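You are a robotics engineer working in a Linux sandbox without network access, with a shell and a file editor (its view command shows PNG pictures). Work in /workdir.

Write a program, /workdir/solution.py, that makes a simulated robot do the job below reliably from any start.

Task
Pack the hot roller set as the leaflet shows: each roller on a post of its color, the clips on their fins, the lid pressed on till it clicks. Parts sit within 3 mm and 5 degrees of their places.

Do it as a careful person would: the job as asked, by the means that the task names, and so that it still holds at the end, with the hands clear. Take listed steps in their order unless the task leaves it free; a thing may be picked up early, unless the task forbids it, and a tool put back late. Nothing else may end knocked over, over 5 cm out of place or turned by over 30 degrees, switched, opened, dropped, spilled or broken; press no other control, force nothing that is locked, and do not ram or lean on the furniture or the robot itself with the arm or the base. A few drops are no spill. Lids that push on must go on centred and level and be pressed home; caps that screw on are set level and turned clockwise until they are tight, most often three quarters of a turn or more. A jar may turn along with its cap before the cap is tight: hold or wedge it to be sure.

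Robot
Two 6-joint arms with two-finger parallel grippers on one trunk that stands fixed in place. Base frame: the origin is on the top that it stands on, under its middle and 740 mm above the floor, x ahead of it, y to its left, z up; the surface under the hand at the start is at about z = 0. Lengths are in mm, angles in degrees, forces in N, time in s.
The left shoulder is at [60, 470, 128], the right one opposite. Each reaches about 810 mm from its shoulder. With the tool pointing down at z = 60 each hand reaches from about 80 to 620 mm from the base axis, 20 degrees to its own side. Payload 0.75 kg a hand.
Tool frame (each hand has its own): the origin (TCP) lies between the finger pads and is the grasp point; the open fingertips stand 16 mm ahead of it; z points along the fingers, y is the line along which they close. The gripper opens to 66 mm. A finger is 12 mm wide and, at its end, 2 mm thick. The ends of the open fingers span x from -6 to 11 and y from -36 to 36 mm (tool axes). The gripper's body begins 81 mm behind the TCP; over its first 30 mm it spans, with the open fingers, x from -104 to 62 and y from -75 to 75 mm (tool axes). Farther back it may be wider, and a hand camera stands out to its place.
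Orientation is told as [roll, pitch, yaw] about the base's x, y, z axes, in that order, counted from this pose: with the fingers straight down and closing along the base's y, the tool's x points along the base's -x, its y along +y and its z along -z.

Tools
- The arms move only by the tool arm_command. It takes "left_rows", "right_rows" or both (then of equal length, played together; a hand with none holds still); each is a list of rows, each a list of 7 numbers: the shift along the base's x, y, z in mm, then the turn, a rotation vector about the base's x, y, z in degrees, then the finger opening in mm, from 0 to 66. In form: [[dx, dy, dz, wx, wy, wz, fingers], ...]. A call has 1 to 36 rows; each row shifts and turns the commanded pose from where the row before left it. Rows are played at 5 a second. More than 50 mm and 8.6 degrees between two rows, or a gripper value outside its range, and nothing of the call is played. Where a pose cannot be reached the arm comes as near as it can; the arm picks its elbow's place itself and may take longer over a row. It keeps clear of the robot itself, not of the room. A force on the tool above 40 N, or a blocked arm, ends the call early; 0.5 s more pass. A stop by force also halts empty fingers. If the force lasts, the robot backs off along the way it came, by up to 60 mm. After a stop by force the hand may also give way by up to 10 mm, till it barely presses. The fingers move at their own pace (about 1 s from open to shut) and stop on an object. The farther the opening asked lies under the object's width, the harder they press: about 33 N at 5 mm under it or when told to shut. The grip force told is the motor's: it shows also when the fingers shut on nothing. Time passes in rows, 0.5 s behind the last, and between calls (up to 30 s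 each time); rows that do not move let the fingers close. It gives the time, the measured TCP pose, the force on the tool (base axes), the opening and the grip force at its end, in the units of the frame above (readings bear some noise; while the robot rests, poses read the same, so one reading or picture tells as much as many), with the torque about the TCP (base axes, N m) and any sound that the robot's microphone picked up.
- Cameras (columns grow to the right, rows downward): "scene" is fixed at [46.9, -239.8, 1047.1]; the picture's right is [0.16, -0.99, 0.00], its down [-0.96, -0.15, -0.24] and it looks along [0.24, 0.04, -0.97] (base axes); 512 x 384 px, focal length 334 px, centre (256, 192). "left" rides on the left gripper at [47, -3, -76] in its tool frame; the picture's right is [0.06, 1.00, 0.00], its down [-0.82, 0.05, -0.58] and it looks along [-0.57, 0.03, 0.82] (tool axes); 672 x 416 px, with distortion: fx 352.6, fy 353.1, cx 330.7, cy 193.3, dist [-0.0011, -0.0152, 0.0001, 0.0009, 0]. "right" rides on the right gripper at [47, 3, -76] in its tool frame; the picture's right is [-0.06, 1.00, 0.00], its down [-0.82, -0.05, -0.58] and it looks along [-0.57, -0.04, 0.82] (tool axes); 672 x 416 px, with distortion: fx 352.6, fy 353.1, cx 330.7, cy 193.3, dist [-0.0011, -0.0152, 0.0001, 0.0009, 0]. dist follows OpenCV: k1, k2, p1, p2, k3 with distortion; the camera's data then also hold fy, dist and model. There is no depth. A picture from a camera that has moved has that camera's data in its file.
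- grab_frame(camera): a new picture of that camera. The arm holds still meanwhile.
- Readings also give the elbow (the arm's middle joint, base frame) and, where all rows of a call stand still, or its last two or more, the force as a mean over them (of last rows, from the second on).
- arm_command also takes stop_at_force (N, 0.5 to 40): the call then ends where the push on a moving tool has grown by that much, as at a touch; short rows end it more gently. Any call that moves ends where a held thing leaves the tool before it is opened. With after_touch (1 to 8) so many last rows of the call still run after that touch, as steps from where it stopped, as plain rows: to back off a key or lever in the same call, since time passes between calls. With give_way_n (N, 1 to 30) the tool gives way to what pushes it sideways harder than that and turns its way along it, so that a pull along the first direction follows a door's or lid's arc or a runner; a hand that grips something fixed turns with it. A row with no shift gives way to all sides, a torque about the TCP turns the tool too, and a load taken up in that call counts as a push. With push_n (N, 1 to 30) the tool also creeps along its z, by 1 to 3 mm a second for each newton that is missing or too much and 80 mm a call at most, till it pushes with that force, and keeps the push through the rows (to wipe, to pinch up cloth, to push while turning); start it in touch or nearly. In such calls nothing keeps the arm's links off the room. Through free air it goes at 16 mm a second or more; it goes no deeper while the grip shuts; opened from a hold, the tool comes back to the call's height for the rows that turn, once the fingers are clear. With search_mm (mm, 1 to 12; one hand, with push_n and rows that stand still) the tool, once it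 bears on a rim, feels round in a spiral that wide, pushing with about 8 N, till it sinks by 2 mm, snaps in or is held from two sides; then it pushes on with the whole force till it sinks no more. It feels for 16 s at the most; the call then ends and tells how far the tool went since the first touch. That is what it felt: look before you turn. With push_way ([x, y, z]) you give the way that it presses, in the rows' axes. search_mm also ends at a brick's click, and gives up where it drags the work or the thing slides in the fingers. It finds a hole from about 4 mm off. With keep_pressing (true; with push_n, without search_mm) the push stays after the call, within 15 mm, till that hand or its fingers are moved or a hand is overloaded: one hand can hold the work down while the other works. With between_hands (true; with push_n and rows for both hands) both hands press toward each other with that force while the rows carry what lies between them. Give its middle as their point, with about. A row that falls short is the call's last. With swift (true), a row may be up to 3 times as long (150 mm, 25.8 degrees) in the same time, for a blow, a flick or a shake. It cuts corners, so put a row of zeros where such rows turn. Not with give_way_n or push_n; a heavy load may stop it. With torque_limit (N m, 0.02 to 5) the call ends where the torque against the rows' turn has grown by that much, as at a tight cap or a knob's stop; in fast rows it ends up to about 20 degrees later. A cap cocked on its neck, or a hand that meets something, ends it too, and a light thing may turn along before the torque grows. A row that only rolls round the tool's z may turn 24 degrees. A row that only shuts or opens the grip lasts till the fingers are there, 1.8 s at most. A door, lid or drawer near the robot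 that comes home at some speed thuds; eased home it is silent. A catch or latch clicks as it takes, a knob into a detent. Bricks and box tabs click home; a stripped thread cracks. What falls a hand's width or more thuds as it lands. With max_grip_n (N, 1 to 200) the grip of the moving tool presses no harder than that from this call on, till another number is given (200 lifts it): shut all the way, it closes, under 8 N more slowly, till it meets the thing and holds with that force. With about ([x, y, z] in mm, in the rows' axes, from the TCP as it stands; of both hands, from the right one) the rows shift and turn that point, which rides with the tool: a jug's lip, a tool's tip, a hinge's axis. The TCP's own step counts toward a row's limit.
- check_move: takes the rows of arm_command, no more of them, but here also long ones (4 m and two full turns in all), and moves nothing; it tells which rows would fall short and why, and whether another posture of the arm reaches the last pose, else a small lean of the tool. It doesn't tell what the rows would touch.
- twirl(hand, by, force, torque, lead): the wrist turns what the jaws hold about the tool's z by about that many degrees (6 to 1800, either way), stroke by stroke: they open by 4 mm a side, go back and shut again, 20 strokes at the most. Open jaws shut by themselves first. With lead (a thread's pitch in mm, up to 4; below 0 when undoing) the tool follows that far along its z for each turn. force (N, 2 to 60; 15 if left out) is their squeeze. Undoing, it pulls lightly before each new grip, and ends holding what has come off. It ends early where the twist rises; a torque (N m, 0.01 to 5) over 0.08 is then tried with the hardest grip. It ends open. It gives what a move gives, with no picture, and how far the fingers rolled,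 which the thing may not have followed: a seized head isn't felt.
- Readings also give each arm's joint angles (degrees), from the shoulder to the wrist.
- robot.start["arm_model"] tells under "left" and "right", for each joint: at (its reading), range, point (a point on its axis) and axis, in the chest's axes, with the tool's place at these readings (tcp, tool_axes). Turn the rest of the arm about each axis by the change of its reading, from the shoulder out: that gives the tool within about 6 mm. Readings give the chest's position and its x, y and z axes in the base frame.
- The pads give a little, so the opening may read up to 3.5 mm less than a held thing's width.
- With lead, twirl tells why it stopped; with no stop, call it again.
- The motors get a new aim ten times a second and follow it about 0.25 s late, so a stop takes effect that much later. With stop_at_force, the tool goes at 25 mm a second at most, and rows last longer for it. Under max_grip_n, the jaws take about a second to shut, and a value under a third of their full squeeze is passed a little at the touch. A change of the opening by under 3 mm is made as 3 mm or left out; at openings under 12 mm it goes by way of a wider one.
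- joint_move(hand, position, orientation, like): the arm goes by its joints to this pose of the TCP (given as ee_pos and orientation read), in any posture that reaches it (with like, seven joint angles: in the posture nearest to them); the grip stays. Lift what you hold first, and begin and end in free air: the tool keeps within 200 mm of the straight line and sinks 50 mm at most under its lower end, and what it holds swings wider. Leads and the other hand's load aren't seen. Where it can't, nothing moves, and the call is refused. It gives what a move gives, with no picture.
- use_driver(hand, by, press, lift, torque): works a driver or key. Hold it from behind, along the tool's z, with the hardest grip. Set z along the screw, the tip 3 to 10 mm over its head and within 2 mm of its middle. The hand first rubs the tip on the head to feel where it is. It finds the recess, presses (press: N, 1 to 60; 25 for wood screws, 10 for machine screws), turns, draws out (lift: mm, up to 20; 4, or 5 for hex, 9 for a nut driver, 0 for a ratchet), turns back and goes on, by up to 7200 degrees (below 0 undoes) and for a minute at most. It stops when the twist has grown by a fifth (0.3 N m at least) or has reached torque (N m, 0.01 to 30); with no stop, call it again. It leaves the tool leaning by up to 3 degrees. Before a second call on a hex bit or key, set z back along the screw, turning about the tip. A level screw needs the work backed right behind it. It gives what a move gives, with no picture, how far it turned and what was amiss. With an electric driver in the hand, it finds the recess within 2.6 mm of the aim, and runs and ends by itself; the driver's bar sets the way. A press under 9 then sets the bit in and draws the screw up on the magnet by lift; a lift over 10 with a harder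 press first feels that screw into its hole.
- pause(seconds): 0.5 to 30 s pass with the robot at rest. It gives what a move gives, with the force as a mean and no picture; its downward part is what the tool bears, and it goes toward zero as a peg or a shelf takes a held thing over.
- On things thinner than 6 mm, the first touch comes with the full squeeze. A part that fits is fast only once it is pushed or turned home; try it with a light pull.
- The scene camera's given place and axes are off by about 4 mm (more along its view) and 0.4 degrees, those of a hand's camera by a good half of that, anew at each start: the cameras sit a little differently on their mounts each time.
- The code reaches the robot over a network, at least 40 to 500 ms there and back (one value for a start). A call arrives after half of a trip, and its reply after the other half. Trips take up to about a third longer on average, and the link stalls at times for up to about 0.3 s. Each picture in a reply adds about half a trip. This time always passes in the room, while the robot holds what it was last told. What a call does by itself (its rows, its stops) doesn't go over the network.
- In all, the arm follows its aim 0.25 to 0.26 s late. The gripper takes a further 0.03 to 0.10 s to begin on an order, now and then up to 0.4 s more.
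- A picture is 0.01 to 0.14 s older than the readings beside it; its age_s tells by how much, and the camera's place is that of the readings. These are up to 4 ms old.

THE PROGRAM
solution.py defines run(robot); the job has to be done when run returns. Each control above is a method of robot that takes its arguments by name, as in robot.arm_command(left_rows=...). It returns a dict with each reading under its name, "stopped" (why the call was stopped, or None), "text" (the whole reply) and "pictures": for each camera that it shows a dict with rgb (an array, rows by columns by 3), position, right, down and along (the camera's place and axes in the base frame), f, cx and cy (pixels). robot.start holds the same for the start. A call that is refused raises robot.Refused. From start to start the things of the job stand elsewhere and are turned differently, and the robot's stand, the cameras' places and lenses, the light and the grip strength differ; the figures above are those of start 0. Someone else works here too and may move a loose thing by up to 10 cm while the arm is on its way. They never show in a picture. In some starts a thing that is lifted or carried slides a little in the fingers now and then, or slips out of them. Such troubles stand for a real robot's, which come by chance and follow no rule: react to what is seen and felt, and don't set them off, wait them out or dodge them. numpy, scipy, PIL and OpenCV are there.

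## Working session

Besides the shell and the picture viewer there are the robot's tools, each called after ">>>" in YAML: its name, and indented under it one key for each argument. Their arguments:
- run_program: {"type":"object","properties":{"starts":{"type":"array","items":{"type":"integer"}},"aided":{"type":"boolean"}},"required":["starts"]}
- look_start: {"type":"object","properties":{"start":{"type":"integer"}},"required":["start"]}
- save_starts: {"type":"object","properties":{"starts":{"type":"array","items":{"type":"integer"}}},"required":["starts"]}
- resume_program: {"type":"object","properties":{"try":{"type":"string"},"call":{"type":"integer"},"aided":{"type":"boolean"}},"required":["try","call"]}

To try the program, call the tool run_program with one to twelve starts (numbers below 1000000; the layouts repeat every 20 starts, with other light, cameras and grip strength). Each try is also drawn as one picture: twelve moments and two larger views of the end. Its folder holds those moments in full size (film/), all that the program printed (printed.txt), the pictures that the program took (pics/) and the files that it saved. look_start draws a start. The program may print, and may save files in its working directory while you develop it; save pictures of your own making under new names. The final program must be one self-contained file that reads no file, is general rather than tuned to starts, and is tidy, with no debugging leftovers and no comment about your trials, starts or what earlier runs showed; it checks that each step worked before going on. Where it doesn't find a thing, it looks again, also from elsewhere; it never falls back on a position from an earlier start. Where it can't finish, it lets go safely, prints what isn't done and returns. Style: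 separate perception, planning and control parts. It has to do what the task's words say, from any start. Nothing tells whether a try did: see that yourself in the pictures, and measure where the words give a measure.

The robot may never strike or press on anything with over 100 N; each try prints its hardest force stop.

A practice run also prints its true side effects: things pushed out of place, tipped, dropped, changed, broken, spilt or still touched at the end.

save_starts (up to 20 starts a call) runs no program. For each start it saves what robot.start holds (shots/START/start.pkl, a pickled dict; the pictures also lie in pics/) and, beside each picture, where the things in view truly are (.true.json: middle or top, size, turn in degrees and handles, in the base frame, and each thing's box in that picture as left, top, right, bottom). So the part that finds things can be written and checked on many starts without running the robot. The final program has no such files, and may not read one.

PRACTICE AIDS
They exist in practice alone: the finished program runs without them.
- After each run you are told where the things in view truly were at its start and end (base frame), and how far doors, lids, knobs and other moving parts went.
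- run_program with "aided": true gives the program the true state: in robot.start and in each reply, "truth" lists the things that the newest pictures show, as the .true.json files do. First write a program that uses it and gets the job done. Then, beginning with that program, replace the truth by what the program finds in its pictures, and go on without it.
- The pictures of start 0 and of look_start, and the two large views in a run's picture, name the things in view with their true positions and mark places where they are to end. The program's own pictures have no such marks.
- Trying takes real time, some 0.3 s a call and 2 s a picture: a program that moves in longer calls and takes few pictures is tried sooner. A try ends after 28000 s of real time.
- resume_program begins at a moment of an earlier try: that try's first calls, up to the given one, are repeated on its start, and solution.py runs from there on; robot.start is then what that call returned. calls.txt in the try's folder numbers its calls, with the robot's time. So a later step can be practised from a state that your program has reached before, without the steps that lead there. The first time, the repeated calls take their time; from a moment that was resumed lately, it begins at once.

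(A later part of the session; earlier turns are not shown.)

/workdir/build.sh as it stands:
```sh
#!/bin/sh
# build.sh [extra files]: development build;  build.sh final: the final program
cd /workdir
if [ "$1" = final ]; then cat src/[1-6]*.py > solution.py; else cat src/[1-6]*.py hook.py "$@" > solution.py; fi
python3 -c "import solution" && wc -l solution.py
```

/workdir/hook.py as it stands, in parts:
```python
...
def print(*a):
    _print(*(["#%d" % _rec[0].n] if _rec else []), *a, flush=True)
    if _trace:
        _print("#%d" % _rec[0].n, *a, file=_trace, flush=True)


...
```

```bash
cd /workdir && diff -r src old/src_final3 && echo same && cp solution.py /tmp/sol_before.py && ./build.sh final && cmp solution.py /tmp/sol_before.py && echo identical; wc -l solution.py; ls runs | tail -15; ls runs/034_start332 runs/034_start332/pics | tail -30
```

```text
same
2171 solution.py
identical
2171 solution.py
033_start281
033_start283
033_start289
034_start300
034_start301
034_start303
034_start306
034_start307
034_start309
034_start312
034_start318
034_start323
034_start327
034_start329
034_start332
337_right.json
337_right.png
341_right.json
341_right.png
350_right.json
350_right.png
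352_right.json
352_right.png
354_right.json
354_right.png
356_right.json
356_right.png
362_right.json
362_right.png
367_right.json
367_right.png
374_right.json
374_right.png
376_right.json
376_right.png
379_left.json
379_left.png
381_left.json
381_left.png
384_left.json
384_left.png
390_left.json
390_left.png
394_left.json
394_left.png
```

```bash
cd /workdir && ls runs/034_start332 runs/034_start332/film; tail -30 runs/034_start332/printed.txt; ls runs/034_start309/pics | tail -24; tail -20 runs/034_start309/printed.txt
```

```text
runs/034_start332:
calls.txt
film
film.png
pics
printed.txt
solution.py

runs/034_start332/film:
00_0s.png
01_28s.png
02_60s.png
03_85s.png
04_109s.png
05_138s.png
06_186s.png
07_237s.png
08_294s.png
09_367s.png
10_481s.png
11_572s.png
teal roller 1: the teal roller is no longer where it was
The set is packed and shut.
360_right.json
360_right.png
362_right.json
362_right.png
369_right.json
369_right.png
373_right.json
373_right.png
382_right.json
382_right.png
384_right.json
384_right.png
386_right.json
386_right.png
390_left.json
390_left.png
392_left.json
392_left.png
394_left.json
394_left.png
400_left.json
400_left.png
405_left.json
405_left.png
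The set is packed and shut.
```

```bash
cd /workdir && python3 -c "
from PIL import Image
fs=['runs/034_start332/pics/374_right.png','runs/034_start332/pics/376_right.png','runs/034_start309/pics/384_right.png','runs/034_start309/pics/386_right.png']
W=Image.new('RGB',(1344,832))
for i,f in enumerate(fs): W.paste(Image.open(f),(672*(i%2),416*(i//2)))
W.save('/tmp/chk.png')"
```

```text
(no output)
```

View /tmp/chk.png

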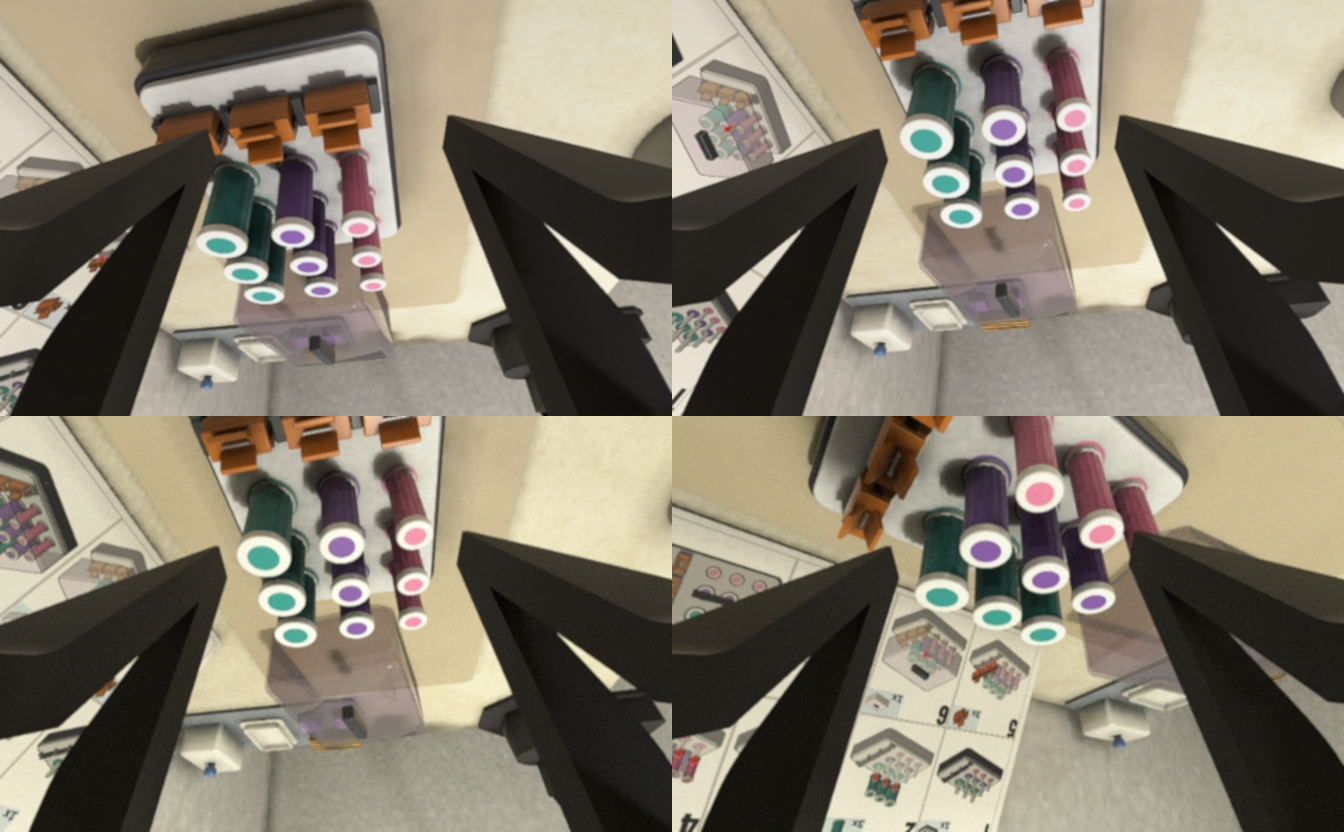

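>>> run_program:
  starts: [342,344,345,348,350,351,353,354,355,356,357,359]
  aided: false

```text
start 342: the program ran to its end; ended at 847 s after 465 calls; force stops 0; side effects: none; picture: runs/035_start342/film.png
truly, at the start (base frame, mm): large hot roller middle [374.0, -213.0, 41.0], turned 2.0 degrees; large hot roller middle [422.0, -157.0, 41.0], turned -12.0 degrees; large hot roller middle [318.0, -259.0, 42.0], turned 155.0 degrees; medium hot roller middle [449.0, -272.0, 42.0], turned -166.0 degrees; medium hot roller middle [408.0, -100.0, 41.0], turned -20.0 degrees; medium hot roller middle [476.0, -159.0, 41.0], turned -42.0 degrees; small hot roller middle [374.0, -273.0, 42.0], turned 57.0 degrees; small hot roller middle [502.0, -240.0, 41.0], turned -18.0 degrees; small hot roller middle [313.0, -208.0, 41.0], turned 21.0 degrees; roller clip middle [295.0, -105.0, 28.0], turned -126.0 degrees; roller clip middle [135.0, -123.0, 19.0], turned 174.0 degrees; roller clip middle [253.0, -223.0, 28.0], turned -84.0 degrees; roller case lid middle [338.0, 348.0, 59.0], turned -94.0 degrees; hot roller case middle [358.0, 70.0, 52.0], turned -90.0 degrees; roller board middle [358.0, 70.0, 5.0], turned -90.0 degrees; hot roller leaflet middle [641.0, 22.0, 133.0], turned -90.0 degrees
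truly, at the end (base frame, mm): large hot roller middle [402.0, 141.0, 83.0], turned 87.0 degrees; large hot roller middle [402.0, 99.0, 83.0], turned -4.0 degrees; large hot roller middle [402.0, 56.0, 83.0], turned 168.0 degrees; medium hot roller middle [352.0, 141.0, 83.0], turned -65.0 degrees; medium hot roller middle [352.0, 99.0, 83.0], turned -14.0 degrees; medium hot roller middle [352.0, 56.0, 83.0], turned -25.0 degrees; small hot roller middle [308.0, 57.0, 83.0], turned 80.0 degrees; small hot roller middle [308.0, 98.0, 83.0], turned 22.0 degrees; small hot roller middle [308.0, 141.0, 83.0], turned 85.0 degrees; roller clip middle [311.0, 1.0, 70.0], turned -90.0 degrees; roller clip middle [360.0, 2.0, 70.0], turned 90.0 degrees; roller clip middle [408.0, 2.0, 70.0], turned 90.0 degrees; roller case lid middle [358.0, 70.0, 94.0], turned -90.0 degrees; blue guest towel middle [348.0, -452.0, 22.0], its own corners [[425.0, -549.0, 3.0], [329.0, -486.0, 3.0], [216.0, -489.0, 34.0], [402.0, -304.0, 13.0]], 30% lying open; lavender guest soap middle [417.0, 530.0, 19.0], turned -86.0 degrees; lavender guest soap middle [483.0, 530.0, 19.0], turned -93.0 degrees
clip 2: the clip is no longer where it was
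The set is packed and shut.

start 344: the program ran to its end; ended at 823 s after 450 calls; force stops 0; side effects: none; picture: runs/035_start344/film.png
truly, at the start (base frame, mm): large hot roller middle [510.0, -246.0, 41.0], turned 13.0 degrees; large hot roller middle [392.0, -212.0, 41.0], turned 164.0 degrees; large hot roller middle [304.0, -163.0, 41.0], turned -40.0 degrees; medium hot roller middle [338.0, -278.0, 42.0], turned -15.0 degrees; medium hot roller middle [488.0, -190.0, 41.0], turned -67.0 degrees; medium hot roller middle [284.0, -277.0, 42.0], turned 45.0 degrees; small hot roller middle [419.0, -161.0, 41.0], turned -21.0 degrees; small hot roller middle [460.0, -101.0, 41.0], turned -86.0 degrees; small hot roller middle [343.0, -82.0, 41.0], turned -159.0 degrees; roller clip middle [71.0, -95.0, 19.0], turned 169.0 degrees; roller clip middle [281.0, -89.0, 28.0], turned 19.0 degrees; roller clip middle [305.0, -232.0, 28.0], turned -86.0 degrees; roller case lid middle [325.0, 310.0, 59.0], turned -90.0 degrees; hot roller case middle [358.0, 70.0, 52.0], turned -90.0 degrees; roller board middle [358.0, 70.0, 5.0], turned -90.0 degrees; hot roller leaflet middle [640.0, 50.0, 133.0], turned -90.0 degrees
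truly, at the end (base frame, mm): large hot roller middle [403.0, 57.0, 83.0], turned 41.0 degrees; large hot roller middle [403.0, 99.0, 83.0], turned 179.0 degrees; large hot roller middle [403.0, 141.0, 83.0], turned 17.0 degrees; medium hot roller middle [352.0, 141.0, 83.0], turned 70.0 degrees; medium hot roller middle [353.0, 99.0, 83.0], turned -28.0 degrees; medium hot roller middle [353.0, 56.0, 83.0], turned 60.0 degrees; small hot roller middle [309.0, 56.0, 83.0], turned -5.0 degrees; small hot roller middle [309.0, 98.0, 83.0], turned -68.0 degrees; small hot roller middle [309.0, 141.0, 83.0], turned -149.0 degrees; roller clip middle [360.0, 2.0, 70.0], turned 91.0 degrees; roller clip middle [407.0, 1.0, 70.0], turned 90.0 degrees; roller clip middle [312.0, 1.0, 70.0], turned -90.0 degrees; roller case lid middle [359.0, 70.0, 94.0], turned -89.0 degrees; blue guest towel middle [348.0, -452.0, 22.0], its own corners [[424.0, -550.0, 3.0], [329.0, -487.0, 3.0], [216.0, -489.0, 34.0], [401.0, -304.0, 13.0]], 30% lying open; lavender guest soap middle [417.0, 530.0, 19.0], turned -86.0 degrees; lavender guest soap middle [483.0, 530.0, 19.0], turned -93.0 degrees
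The set is packed and shut.

start 345: the program ran to its end; ended at 747 s after 434 calls; force stops 0; side effects: none; picture: runs/035_start345/film.png
truly, at the start (base frame, mm): large hot roller middle [464.0, -113.0, 41.0], turned -42.0 degrees; large hot roller middle [373.0, -252.0, 42.0], turned -91.0 degrees; large hot roller middle [393.0, -164.0, 42.0], turned -94.0 degrees; medium hot roller middle [496.0, -252.0, 42.0], turned 64.0 degrees; medium hot roller middle [424.0, -243.0, 42.0], turned 179.0 degrees; medium hot roller middle [405.0, -331.0, 42.0], turned 86.0 degrees; small hot roller middle [361.0, -325.0, 42.0], turned 44.0 degrees; small hot roller middle [470.0, -198.0, 42.0], turned 168.0 degrees; small hot roller middle [314.0, -206.0, 42.0], turned 139.0 degrees; roller clip middle [112.0, -164.0, 19.0], turned 66.0 degrees; roller clip middle [231.0, -195.0, 29.0], turned 37.0 degrees; roller clip middle [290.0, -319.0, 29.0], turned -107.0 degrees; roller case lid middle [352.0, 303.0, 59.0], turned -128.0 degrees; hot roller case middle [358.0, 20.0, 53.0], turned -90.0 degrees; roller board middle [358.0, 20.0, 5.0], turned -90.0 degrees; blue guest towel middle [349.0, -502.0, 22.0], its own corners [[425.0, -599.0, 3.0], [329.0, -536.0, 3.0], [217.0, -539.0, 35.0], [402.0, -355.0, 13.0]], 30% lying open
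truly, at the end (base frame, mm): large hot roller middle [402.0, 49.0, 83.0], turned -54.0 degrees; large hot roller middle [401.0, 91.0, 83.0], turned -19.0 degrees; large hot roller middle [402.0, 6.0, 83.0], turned -80.0 degrees; medium hot roller middle [352.0, 48.0, 83.0], turned 109.0 degrees; medium hot roller middle [352.0, 6.0, 83.0], turned -159.0 degrees; medium hot roller middle [352.0, 91.0, 83.0], turned 177.0 degrees; small hot roller middle [308.0, 6.0, 83.0], turned 90.0 degrees; small hot roller middle [308.0, 90.0, 83.0], turned -161.0 degrees; small hot roller middle [308.0, 48.0, 83.0], turned 164.0 degrees; roller clip middle [407.0, -48.0, 70.0], turned -89.0 degrees; roller clip middle [311.0, -48.0, 70.0], turned -90.0 degrees; roller clip middle [357.0, -49.0, 70.0], turned -89.0 degrees; roller case lid middle [358.0, 20.0, 94.0], turned -90.0 degrees; blue guest towel middle [349.0, -502.0, 22.0], its own corners [[425.0, -599.0, 3.0], [329.0, -536.0, 3.0], [217.0, -539.0, 35.0], [402.0, -354.0, 13.0]], 30% lying open; lavender guest soap middle [417.0, 480.0, 19.0], turned -86.0 degrees; bamboo drain grid middle [450.0, 578.0, 19.0], turned -2.0 degrees
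clip 3: the clip is no longer where it was
The set is packed and shut.

start 348: the simulator could not run this start; take another

start 350: the program ran to its end; ended at 663 s after 401 calls; force stops 0; side effects: none; picture: runs/035_start350/film.png
truly, at the start (base frame, mm): large hot roller middle [483.0, -195.0, 41.0], turned 80.0 degrees; large hot roller middle [510.0, -292.0, 41.0], turned -89.0 degrees; large hot roller middle [324.0, -197.0, 41.0], turned 16.0 degrees; medium hot roller middle [298.0, -118.0, 41.0], turned 102.0 degrees; medium hot roller middle [396.0, -274.0, 41.0], turned 169.0 degrees; medium hot roller middle [262.0, -323.0, 42.0], turned 154.0 degrees; small hot roller middle [351.0, -253.0, 41.0], turned -138.0 degrees; small hot roller middle [408.0, -198.0, 41.0], turned -90.0 degrees; small hot roller middle [398.0, -332.0, 42.0], turned 79.0 degrees; roller clip middle [258.0, -221.0, 28.0], turned -31.0 degrees; roller clip middle [146.0, -166.0, 19.0], turned -24.0 degrees; roller clip middle [214.0, -316.0, 29.0], turned 167.0 degrees; roller case lid middle [398.0, 260.0, 59.0], turned -87.0 degrees; hot roller case middle [358.0, 20.0, 52.0], turned -90.0 degrees; roller board middle [358.0, 20.0, 5.0], turned -90.0 degrees; blue guest towel middle [348.0, -502.0, 22.0], its own corners [[424.0, -600.0, 3.0], [329.0, -537.0, 3.0], [216.0, -539.0, 34.0], [401.0, -354.0, 13.0]], 30% lying open
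truly, at the end (base frame, mm): large hot roller middle [402.0, 6.0, 83.0], turned 101.0 degrees; large hot roller middle [402.0, 48.0, 83.0], turned -48.0 degrees; large hot roller middle [401.0, 90.0, 83.0], turned 80.0 degrees; medium hot roller middle [352.0, 90.0, 83.0], turned 118.0 degrees; medium hot roller middle [351.0, 48.0, 83.0], turned 141.0 degrees; medium hot roller middle [352.0, 6.0, 83.0], turned -178.0 degrees; small hot roller middle [308.0, 48.0, 83.0], turned -120.0 degrees; small hot roller middle [308.0, 90.0, 83.0], turned -66.0 degrees; small hot roller middle [308.0, 6.0, 83.0], turned 130.0 degrees; roller clip middle [311.0, -49.0, 70.0], turned -89.0 degrees; roller clip middle [357.0, -50.0, 70.0], turned -90.0 degrees; roller clip middle [405.0, -49.0, 70.0], turned 89.0 degrees; roller case lid middle [358.0, 20.0, 94.0], turned -90.0 degrees; blue guest towel middle [348.0, -502.0, 22.0], its own corners [[424.0, -600.0, 3.0], [329.0, -537.0, 3.0], [217.0, -539.0, 34.0], [401.0, -354.0, 13.0]], 30% lying open; lavender guest soap middle [417.0, 480.0, 19.0], turned -86.0 degrees; lavender guest soap middle [483.0, 480.0, 19.0], turned -93.0 degrees
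clip 2: the clip slipped out of the hand
lid: the lid is no longer where it was
The set is packed and shut.

start 351: the program ran to its end; ended at 742 s after 424 calls; force stops 0; side effects: none; picture: runs/035_start351/film.png
truly, at the start (base frame, mm): large hot roller middle [488.0, -107.0, 41.0], turned 97.0 degrees; large hot roller middle [413.0, -244.0, 42.0], turned 49.0 degrees; large hot roller middle [300.0, -157.0, 41.0], turned -53.0 degrees; medium hot roller middle [448.0, -186.0, 42.0], turned -61.0 degrees; medium hot roller middle [371.0, -67.0, 41.0], turned 173.0 degrees; medium hot roller middle [229.0, -269.0, 42.0], turned 163.0 degrees; small hot roller middle [321.0, -265.0, 42.0], turned 121.0 degrees; small hot roller middle [315.0, -72.0, 41.0], turned -169.0 degrees; small hot roller middle [466.0, -238.0, 42.0], turned -74.0 degrees; roller clip middle [199.0, -158.0, 28.0], turned -155.0 degrees; roller clip middle [238.0, -121.0, 28.0], turned -75.0 degrees; roller clip middle [253.0, -223.0, 29.0], turned -84.0 degrees; roller case lid middle [375.0, 358.0, 59.0], turned 99.0 degrees; hot roller case middle [358.0, 70.0, 52.0], turned -90.0 degrees; roller board middle [358.0, 70.0, 5.0], turned -90.0 degrees; hot roller leaflet middle [644.0, 102.0, 133.0], turned -89.0 degrees
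truly, at the end (base frame, mm): large hot roller middle [402.0, 56.0, 83.0], turned 118.0 degrees; large hot roller middle [402.0, 98.0, 83.0], turned 93.0 degrees; large hot roller middle [402.0, 141.0, 83.0], turned 12.0 degrees; medium hot roller middle [352.0, 56.0, 83.0], turned -33.0 degrees; medium hot roller middle [352.0, 141.0, 83.0], turned -164.0 degrees; medium hot roller middle [352.0, 99.0, 83.0], turned 179.0 degrees; small hot roller middle [309.0, 57.0, 83.0], turned 140.0 degrees; small hot roller middle [308.0, 141.0, 83.0], turned -149.0 degrees; small hot roller middle [308.0, 98.0, 83.0], turned -48.0 degrees; roller clip middle [408.0, 2.0, 70.0], turned -90.0 degrees; roller clip middle [310.0, 1.0, 70.0], turned -90.0 degrees; roller clip middle [358.0, 1.0, 70.0], turned 90.0 degrees; roller case lid middle [358.0, 71.0, 94.0], turned 90.0 degrees; blue guest towel middle [348.0, -452.0, 22.0], its own corners [[425.0, -549.0, 3.0], [329.0, -486.0, 3.0], [217.0, -489.0, 34.0], [402.0, -303.0, 13.0]], 30% lying open; lavender guest soap middle [417.0, 530.0, 19.0], turned -86.0 degrees; lavender guest soap middle [483.0, 530.0, 19.0], turned -93.0 degrees
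The set is packed and shut.

start 353: the program ran to its end; ended at 636 s after 389 calls; force stops 0; side effects: none; picture: runs/035_start353/film.png
truly, at the start (base frame, mm): large hot roller middle [461.0, -122.0, 41.0], turned 87.0 degrees; large hot roller middle [428.0, -326.0, 42.0], turned -76.0 degrees; large hot roller middle [335.0, -197.0, 41.0], turned 177.0 degrees; medium hot roller middle [481.0, -196.0, 41.0], turned 49.0 degrees; medium hot roller middle [362.0, -323.0, 42.0], turned -72.0 degrees; medium hot roller middle [497.0, -259.0, 42.0], turned -12.0 degrees; small hot roller middle [305.0, -273.0, 42.0], turned 101.0 degrees; small hot roller middle [310.0, -316.0, 42.0], turned -134.0 degrees; small hot roller middle [399.0, -131.0, 41.0], turned -34.0 degrees; roller clip middle [160.0, -156.0, 19.0], turned 153.0 degrees; roller clip middle [242.0, -219.0, 28.0], turned 23.0 degrees; roller clip middle [399.0, -201.0, 28.0], turned 84.0 degrees; roller case lid middle [402.0, 309.0, 59.0], turned 99.0 degrees; hot roller case middle [358.0, 20.0, 52.0], turned -90.0 degrees; roller board middle [358.0, 20.0, 5.0], turned -90.0 degrees; hot roller leaflet middle [642.0, 1.0, 133.0], turned -88.0 degrees
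truly, at the end (base frame, mm): large hot roller middle [401.0, 48.0, 83.0], turned 117.0 degrees; large hot roller middle [402.0, 6.0, 83.0], turned -33.0 degrees; large hot roller middle [402.0, 91.0, 83.0], turned -118.0 degrees; medium hot roller middle [352.0, 48.0, 83.0], turned 81.0 degrees; medium hot roller middle [352.0, 90.0, 83.0], turned 23.0 degrees; medium hot roller middle [352.0, 7.0, 83.0], turned 21.0 degrees; small hot roller middle [308.0, 6.0, 83.0], turned 130.0 degrees; small hot roller middle [307.0, 48.0, 83.0], turned -89.0 degrees; small hot roller middle [308.0, 90.0, 83.0], turned -20.0 degrees; roller clip middle [356.0, -49.0, 70.0], turned 90.0 degrees; roller clip middle [310.0, -48.0, 70.0], turned -90.0 degrees; roller clip middle [407.0, -48.0, 70.0], turned 90.0 degrees; roller case lid middle [358.0, 20.0, 94.0], turned 90.0 degrees; blue guest towel middle [349.0, -502.0, 22.0], its own corners [[425.0, -599.0, 3.0], [329.0, -536.0, 3.0], [217.0, -539.0, 34.0], [402.0, -354.0, 13.0]], 30% lying open; lavender guest soap middle [417.0, 480.0, 19.0], turned -86.0 degrees; bamboo drain grid middle [450.0, 578.0, 19.0], turned -2.0 degrees
The set is packed and shut.

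start 354: the program ran to its end; ended at 892 s after 462 calls; force stops 0; side effects: none; picture: runs/035_start354/film.png
truly, at the start (base frame, mm): large hot roller middle [463.0, -95.0, 41.0], turned -90.0 degrees; large hot roller middle [425.0, -214.0, 42.0], turned -9.0 degrees; large hot roller middle [490.0, -224.0, 42.0], turned -100.0 degrees; medium hot roller middle [470.0, -150.0, 41.0], turned -117.0 degrees; medium hot roller middle [458.0, -276.0, 42.0], turned 129.0 degrees; medium hot roller middle [246.0, -279.0, 42.0], turned 102.0 degrees; small hot roller middle [238.0, -234.0, 42.0], turned -60.0 degrees; small hot roller middle [397.0, -159.0, 41.0], turned -90.0 degrees; small hot roller middle [331.0, -95.0, 41.0], turned -90.0 degrees; roller clip middle [253.0, -95.0, 28.0], turned -78.0 degrees; roller clip middle [158.0, -139.0, 19.0], turned 25.0 degrees; roller clip middle [385.0, -100.0, 28.0], turned 0.0 degrees; roller case lid middle [370.0, 353.0, 59.0], turned 111.0 degrees; hot roller case middle [358.0, 70.0, 52.0], turned -90.0 degrees; roller board middle [358.0, 70.0, 5.0], turned -90.0 degrees; hot roller leaflet middle [643.0, 41.0, 133.0], turned -89.0 degrees
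truly, at the end (base frame, mm): large hot roller middle [402.0, 99.0, 83.0], turned -45.0 degrees; large hot roller middle [402.0, 140.0, 83.0], turned 76.0 degrees; large hot roller middle [402.0, 56.0, 83.0], turned -74.0 degrees; medium hot roller middle [352.0, 56.0, 83.0], turned -99.0 degrees; medium hot roller middle [352.0, 140.0, 83.0], turned -151.0 degrees; medium hot roller middle [352.0, 98.0, 83.0], turned 88.0 degrees; small hot roller middle [308.0, 56.0, 83.0], turned -48.0 degrees; small hot roller middle [308.0, 98.0, 83.0], turned -84.0 degrees; small hot roller middle [308.0, 140.0, 83.0], turned -90.0 degrees; roller clip middle [312.0, 1.0, 70.0], turned -90.0 degrees; roller clip middle [358.0, 1.0, 70.0], turned 90.0 degrees; roller clip middle [408.0, 2.0, 70.0], turned -90.0 degrees; roller case lid middle [358.0, 70.0, 94.0], turned 90.0 degrees; blue guest towel middle [348.0, -452.0, 22.0], its own corners [[425.0, -549.0, 3.0], [329.0, -486.0, 3.0], [216.0, -489.0, 34.0], [401.0, -303.0, 13.0]], 31% lying open; lavender guest soap middle [417.0, 530.0, 19.0], turned -86.0 degrees; lavender guest soap middle [483.0, 530.0, 19.0], turned -93.0 degrees
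teal roller 2: the teal roller is no longer where it was
The set is packed and shut.

start 355: the program ran to its end; ended at 681 s after 352 calls; force stops 0; side effects: none; picture: runs/035_start355/film.png
truly, at the start (base frame, mm): large hot roller middle [342.0, -262.0, 41.0], turned 114.0 degrees; large hot roller middle [544.0, -319.0, 32.0], turned -27.0 degrees; large hot roller middle [311.0, -323.0, 42.0], turned -21.0 degrees; medium hot roller middle [494.0, -259.0, 41.0], turned -105.0 degrees; medium hot roller middle [351.0, -175.0, 41.0], turned -2.0 degrees; medium hot roller middle [470.0, -319.0, 42.0], turned 70.0 degrees; small hot roller middle [364.0, -371.0, 42.0], turned -62.0 degrees; small hot roller middle [215.0, -372.0, 42.0], turned -105.0 degrees; small hot roller middle [392.0, -230.0, 41.0], turned -65.0 degrees; roller clip middle [185.0, -244.0, 25.0], turned 106.0 degrees; roller clip middle [253.0, -259.0, 28.0], turned -105.0 degrees; roller clip middle [388.0, -328.0, 29.0], turned -95.0 degrees; roller case lid middle [357.0, 278.0, 59.0], turned -168.0 degrees; hot roller case middle [358.0, -30.0, 52.0], turned -90.0 degrees; roller board middle [358.0, -30.0, 5.0], turned -90.0 degrees; hot roller leaflet middle [631.0, -45.0, 133.0], turned -90.0 degrees
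truly, at the end (base frame, mm): large hot roller middle [403.0, 40.0, 83.0], turned 133.0 degrees; large hot roller middle [402.0, -44.0, 83.0], turned 2.0 degrees; large hot roller middle [402.0, -2.0, 83.0], turned 13.0 degrees; medium hot roller middle [352.0, -2.0, 83.0], turned -80.0 degrees; medium hot roller middle [353.0, -43.0, 83.0], turned 12.0 degrees; medium hot roller middle [352.0, 40.0, 83.0], turned 101.0 degrees; small hot roller middle [308.0, -2.0, 83.0], turned -37.0 degrees; small hot roller middle [308.0, -44.0, 83.0], turned 133.0 degrees; small hot roller middle [308.0, 40.0, 83.0], turned -49.0 degrees; roller clip middle [310.0, -99.0, 70.0], turned 90.0 degrees; roller clip middle [408.0, -98.0, 70.0], turned -90.0 degrees; roller case lid middle [358.0, -30.0, 94.0], turned 90.0 degrees; blue guest towel middle [348.0, -552.0, 22.0], its own corners [[424.0, -650.0, 3.0], [329.0, -587.0, 3.0], [217.0, -589.0, 35.0], [401.0, -404.0, 13.0]], 30% lying open; lavender guest soap middle [417.0, 430.0, 19.0], turned -86.0 degrees; bamboo drain grid middle [450.0, 528.0, 19.0], turned -2.0 degrees; lavender guest soap middle [483.0, 430.0, 19.0], turned -93.0 degrees
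The set is packed and shut.

start 356: the program ran to its end; ended at 803 s after 392 calls; force stops 0; side effects: none; picture: runs/035_start356/film.png
truly, at the start (base frame, mm): large hot roller middle [421.0, -128.0, 41.0], turned 5.0 degrees; large hot roller middle [390.0, -302.0, 42.0], turned -53.0 degrees; large hot roller middle [353.0, -143.0, 42.0], turned 91.0 degrees; medium hot roller middle [452.0, -280.0, 42.0], turned 6.0 degrees; medium hot roller middle [387.0, -193.0, 42.0], turned 3.0 degrees; medium hot roller middle [511.0, -289.0, 42.0], turned 79.0 degrees; small hot roller middle [496.0, -210.0, 42.0], turned 23.0 degrees; small hot roller middle [305.0, -319.0, 42.0], turned -89.0 degrees; small hot roller middle [480.0, -110.0, 41.0], turned -70.0 degrees; roller clip middle [203.0, -149.0, 29.0], turned 21.0 degrees; roller clip middle [134.0, -149.0, 19.0], turned 105.0 degrees; roller clip middle [300.0, -124.0, 28.0], turned -6.0 degrees; roller case lid middle [387.0, 313.0, 59.0], turned -13.0 degrees; hot roller case middle [358.0, 20.0, 53.0], turned -90.0 degrees; roller board middle [358.0, 20.0, 5.0], turned -90.0 degrees; hot roller leaflet middle [636.0, 15.0, 133.0], turned -89.0 degrees
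truly, at the end (base frame, mm): large hot roller middle [402.0, 49.0, 83.0], turned 20.0 degrees; large hot roller middle [402.0, 6.0, 83.0], turned -15.0 degrees; medium hot roller middle [352.0, 6.0, 83.0], turned 125.0 degrees; small hot roller middle [307.0, 6.0, 83.0], turned -47.0 degrees; roller clip middle [406.0, -49.0, 70.0], turned -90.0 degrees; roller clip middle [310.0, -48.0, 70.0], turned 90.0 degrees; roller case lid middle [358.0, 20.0, 94.0], turned -90.0 degrees; blue guest towel middle [348.0, -502.0, 22.0], its own corners [[424.0, -600.0, 3.0], [329.0, -537.0, 3.0], [216.0, -539.0, 34.0], [401.0, -354.0, 13.0]], 30% lying open; lavender guest soap middle [417.0, 480.0, 19.0], turned -86.0 degrees; bamboo drain grid middle [450.0, 578.0, 19.0], turned -2.0 degrees; lavender guest soap middle [483.0, 480.0, 19.0], turned -93.0 degrees; soap board middle [563.0, 530.0, 4.0], turned -90.0 degrees; china soap dish middle [575.0, 530.0, 18.0], turned -90.0 degrees; bamboo towel tray middle [628.0, -480.0, 14.0], turned -90.0 degrees; china soap dish cover middle [688.0, 530.0, 47.0], turned -90.0 degrees
The set is packed and shut.

start 357: the program ran to its end; ended at 861 s after 473 calls; force stops 0; side effects: none; picture: runs/035_start357/film.png
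truly, at the start (base frame, mm): large hot roller middle [376.0, -81.0, 41.0], turned 79.0 degrees; large hot roller middle [512.0, -209.0, 41.0], turned -137.0 degrees; large hot roller middle [331.0, -159.0, 41.0], turned -90.0 degrees; medium hot roller middle [317.0, -274.0, 42.0], turned 174.0 degrees; medium hot roller middle [436.0, -172.0, 41.0], turned 124.0 degrees; medium hot roller middle [248.0, -256.0, 42.0], turned 29.0 degrees; small hot roller middle [425.0, -70.0, 41.0], turned -166.0 degrees; small hot roller middle [460.0, -233.0, 42.0], turned 120.0 degrees; small hot roller middle [494.0, -62.0, 41.0], turned -137.0 degrees; roller clip middle [131.0, -138.0, 19.0], turned 63.0 degrees; roller clip middle [207.0, -97.0, 28.0], turned 6.0 degrees; roller clip middle [378.0, -272.0, 29.0], turned -104.0 degrees; roller case lid middle [358.0, 305.0, 59.0], turned 0.0 degrees; hot roller case middle [358.0, 70.0, 52.0], turned -90.0 degrees; roller board middle [358.0, 70.0, 5.0], turned -90.0 degrees; hot roller leaflet middle [645.0, 139.0, 133.0], turned -88.0 degrees
truly, at the end (base frame, mm): large hot roller middle [403.0, 140.0, 83.0], turned 95.0 degrees; large hot roller middle [402.0, 57.0, 83.0], turned -98.0 degrees; large hot roller middle [402.0, 99.0, 83.0], turned -74.0 degrees; medium hot roller middle [353.0, 57.0, 83.0], turned -164.0 degrees; medium hot roller middle [352.0, 99.0, 83.0], turned 134.0 degrees; medium hot roller middle [352.0, 141.0, 83.0], turned 115.0 degrees; small hot roller middle [309.0, 99.0, 83.0], turned -153.0 degrees; small hot roller middle [308.0, 141.0, 83.0], turned -171.0 degrees; small hot roller middle [308.0, 57.0, 83.0], turned -124.0 degrees; roller clip middle [310.0, 1.0, 70.0], turned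 -91.0 degrees; roller clip middle [360.0, 1.0, 70.0], turned 90.0 degrees; roller clip middle [408.0, 1.0, 70.0], turned 90.0 degrees; roller case lid middle [358.0, 70.0, 94.0], turned -90.0 degrees; blue guest towel middle [348.0, -452.0, 22.0], its own corners [[425.0, -549.0, 3.0], [329.0, -486.0, 3.0], [217.0, -489.0, 34.0], [402.0, -304.0, 13.0]], 30% lying open; lavender guest soap middle [417.0, 530.0, 19.0], turned -86.0 degrees; lavender guest soap middle [483.0, 530.0, 19.0], turned -93.0 degrees
The set is packed and shut.

start 359: the simulator could not run this start; take another
```

```bash
cd /workdir && for s in 355 356; do ls runs/035_start$s/pics/*.png | tail -9 | tr '\n' ' '; echo; done; python3 - <<'E'
from PIL import Image
import glob
W=Image.new('RGB',(1344,832))
for j,s in enumerate((355,356)):
    fs=sorted(glob.glob(f'runs/035_start{s}/pics/*_right.png'))[-3:]
    print(fs)
    for i,f in enumerate(fs[:2]): W.paste(Image.open(f),(672*i,416*j))
W.save('/tmp/chk.png')
E
for d in runs/034_start* runs/035_start*; do [ -d $d/pics ] || continue; python3 - $d <<'E'
import sys,glob,os
d=sys.argv[1]
fs=sorted(os.path.basename(f) for f in glob.glob(d+'/pics/*.png'))
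r=[i for i,f in enumerate(fs) if 'right' in f]
if r: print(d, 'left looks after last right:', sum('left' in f for f in fs[r[-1]:]), '|', open(d+'/printed.txt').read().strip().replace('\n',' / '))
E
done
```

```text
runs/035_start355/pics/360_right.png runs/035_start355/pics/364_right.png runs/035_start355/pics/372_right.png runs/035_start355/pics/374_right.png runs/035_start355/pics/378_left.png runs/035_start355/pics/380_left.png runs/035_start355/pics/382_left.png runs/035_start355/pics/388_left.png runs/035_start355/pics/392_left.png 
runs/035_start356/pics/401_right.png runs/035_start356/pics/406_right.png runs/035_start356/pics/414_right.png runs/035_start356/pics/416_right.png runs/035_start356/pics/419_left.png runs/035_start356/pics/421_left.png runs/035_start356/pics/423_left.png runs/035_start356/pics/430_left.png runs/035_start356/pics/434_left.png 
['runs/035_start355/pics/364_right.png', 'runs/035_start355/pics/372_right.png', 'runs/035_start355/pics/374_right.png']
['runs/035_start356/pics/406_right.png', 'runs/035_start356/pics/414_right.png', 'runs/035_start356/pics/416_right.png']
runs/034_start300 left looks after last right: 5 | The set is packed and shut.
runs/034_start301 left looks after last right: 5 | The set is packed and shut.
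runs/034_start303 left looks after last right: 5 | purple roller 3: the purple roller slipped out of the hand / purple roller 3: the purple roller slipped out of the hand / The set is packed and shut.
runs/034_start306 left looks after last right: 5 | The set is packed and shut.
runs/034_start307 left looks after last right: 5 | teal roller 3: the teal roller is no longer where it was / The set is packed and shut.
runs/034_start309 left looks after last right: 5 | The set is packed and shut.
runs/034_start312 left looks after last right: 0 | On a last look, the teal roller does not sit right
runs/034_start318 left looks after last right: 5 | The set is packed and shut.
runs/034_start323 left looks after last right: 5 | The set is packed and shut.
runs/034_start327 left looks after last right: 5 | teal roller 1: the teal roller is no longer where it was / The set is packed and shut.
runs/034_start329 left looks after last right: 5 | The set is packed and shut.
runs/034_start332 left looks after last right: 5 | teal roller 1: the teal roller is no longer where it was / The set is packed and shut.
runs/035_start342 left looks after last right: 5 | clip 2: the clip is no longer where it was / The set is packed and shut.
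runs/035_start344 left looks after last right: 5 | The set is packed and shut.
runs/035_start345 left looks after last right: 5 | clip 3: the clip is no longer where it was / The set is packed and shut.
runs/035_start348 left looks after last right: 0 | teal roller 2: the teal roller is no longer where it was
runs/035_start350 left looks after last right: 7 | clip 2: the clip slipped out of the hand / lid: the lid is no longer where it was / The set is packed and shut.
runs/035_start351 left looks after last right: 5 | The set is packed and shut.
runs/035_start353 left looks after last right: 5 | The set is packed and shut.
runs/035_start354 left looks after last right: 5 | teal roller 2: the teal roller is no longer where it was / The set is packed and shut.
runs/035_start355 left looks after last right: 5 | The set is packed and shut.
runs/035_start356 left looks after last right: 5 | The set is packed and shut.
runs/035_start357 left looks after last right: 5 | The set is packed and shut.
runs/035_start359 left looks after last right: 0 | teal roller 3: the teal roller slipped out of the hand / pink roller 2: the pink roller slipped out of the hand
```

View /tmp/chk.png

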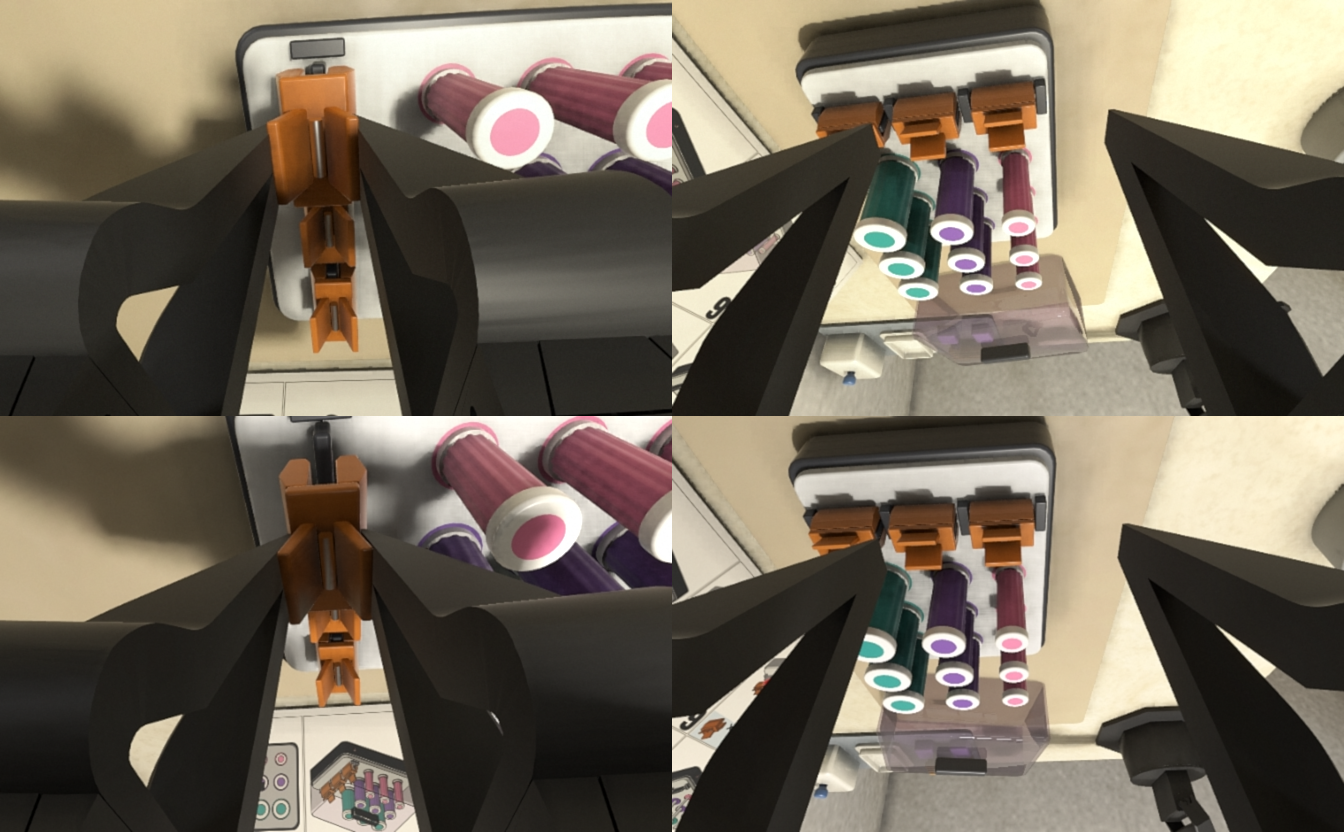

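View /workdir/runs/035_start356/film.png

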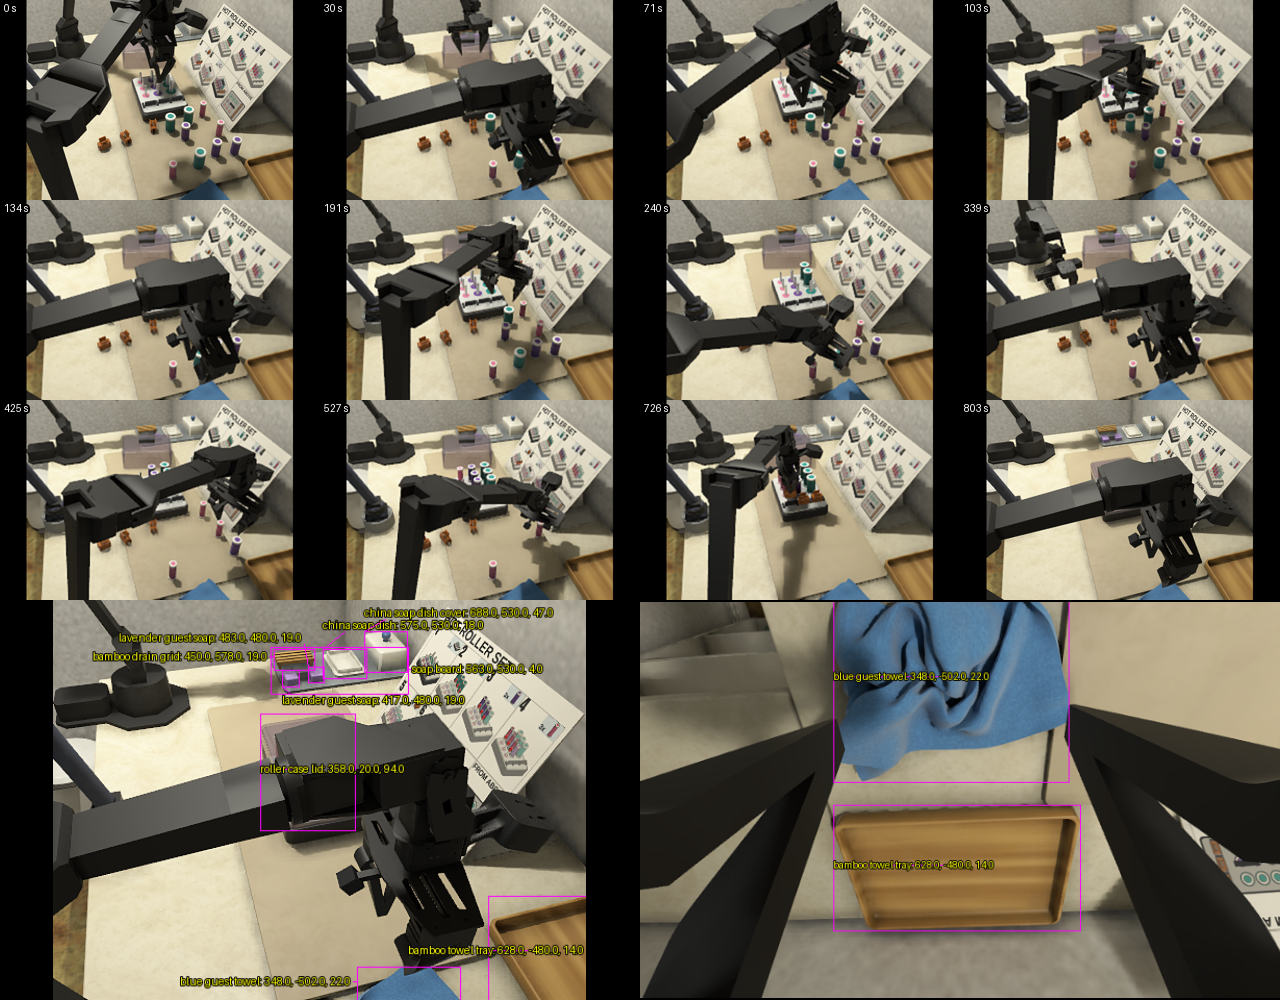

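```bash
cd /workdir && for d in runs/034_start312 runs/035_start348 runs/035_start359; do echo == $d; ls $d; cat $d/printed.txt; ls $d/pics/*.png | wc -l; ls $d/pics/*.png | tail -8 | xargs -n1 basename | tr '\n' ' '; echo; tail -8 $d/calls.txt 2>/dev/null | cut -c1-220; done; grep -n "last look" -B40 -A25 src/60_job.py | sed -n 1,140p
```

```text
== runs/034_start312
pics
printed.txt
solution.py
On a last look, the teal roller does not sit right
115
421_right.png 425_right.png 434_right.png 436_right.png 438_right.png 440_right.png 443_right.png 445_right.png 
== runs/035_start348
pics
printed.txt
solution.py
teal roller 2: the teal roller is no longer where it was
132
475_left.png 483_left.png 487_left.png 496_right.png 498_right.png 501_right.png 503_right.png 509_right.png 
== runs/035_start359
pics
printed.txt
solution.py
teal roller 3: the teal roller slipped out of the hand
pink roller 2: the pink roller slipped out of the hand
130
482_right.png 490_right.png 498_right.png 500_right.png 502_right.png 504_right.png 511_right.png 515_right.png 
378-            elif not arm.opening:
379-                fallen = arm.load and arm.carried
380-                self.release(arm)
381-                if fallen:
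382-                    self.find_fallen(arm, fallen)
383-
384-    def fill(self, slot):
385-        """Get a thing of the right kind into the slot, in as many steps and tries as it takes."""
386-        searches = 0
387-        for _ in range(12):
388-            try:
389-                self.free_hand()
390-                if slot in self.scene.filled:
391-                    return
392-                while self.blockages:
393-                    self.study(slot.shape, self.blockages.pop())
394-                plan = self.take(slot)
395-                if plan.slot:
396-                    self.insert(plan.arm, slot, plan.goal)
397-                else:
398-                    self.set_down(plan.arm, plan.goal)
399-            except Setback as setback:
400-                print(f"{slot.name}: {setback}")
401-                searches += isinstance(setback, NotFound)
402-                if searches == 2:
403-                    return
404-
405-    def missing(self, slots):
406-        return [slot for slot in slots if slot not in self.scene.filled]
407-
408-    def do(self):
409-        self.survey()
410-        for _ in range(3):
411-            for slot in self.missing(SLOTS):
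412-                self.fill(slot)
413-            if self.missing(SLOTS):
414-                continue
415-            try:
416-                self.check(SLOTS, self.right, 0)
417-            except Setback as setback:
418:                print(f"On a last look, {setback}")
419-            else:
420-                return self.fill(LID_SLOT)
421-
422-    def let_go(self, arm):
423-        """Lower what the hand still holds onto whatever lies under it."""
424-        if arm.holding:
425-            arm.feel(raised(arm.tool, -arm.carried.lowest - 10), 5)
426-            self.release(arm)
427-
428-    def finish(self):
429-        """Let go of everything, take the hands away and tell what is not done."""
430-        for step in (self.free_hand, *(partial(each, arm) for arm in self.arms for each in (self.let_go, self.park))):
431-            try:
432-                step()
433-            except (Setback, self.left.robot.Refused) as reason:
434-                print(reason)
435-        missing = self.missing(SLOTS + [LID_SLOT])
436-        print("Not in place: " + ", ".join(slot.name for slot in missing) if missing else "The set is packed and shut.")
437-
438-
439-def run(robot):
440-    job = Job(robot)
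441-    try:
442-        job.do()
443-    except (Setback, robot.Refused) as reason:
```

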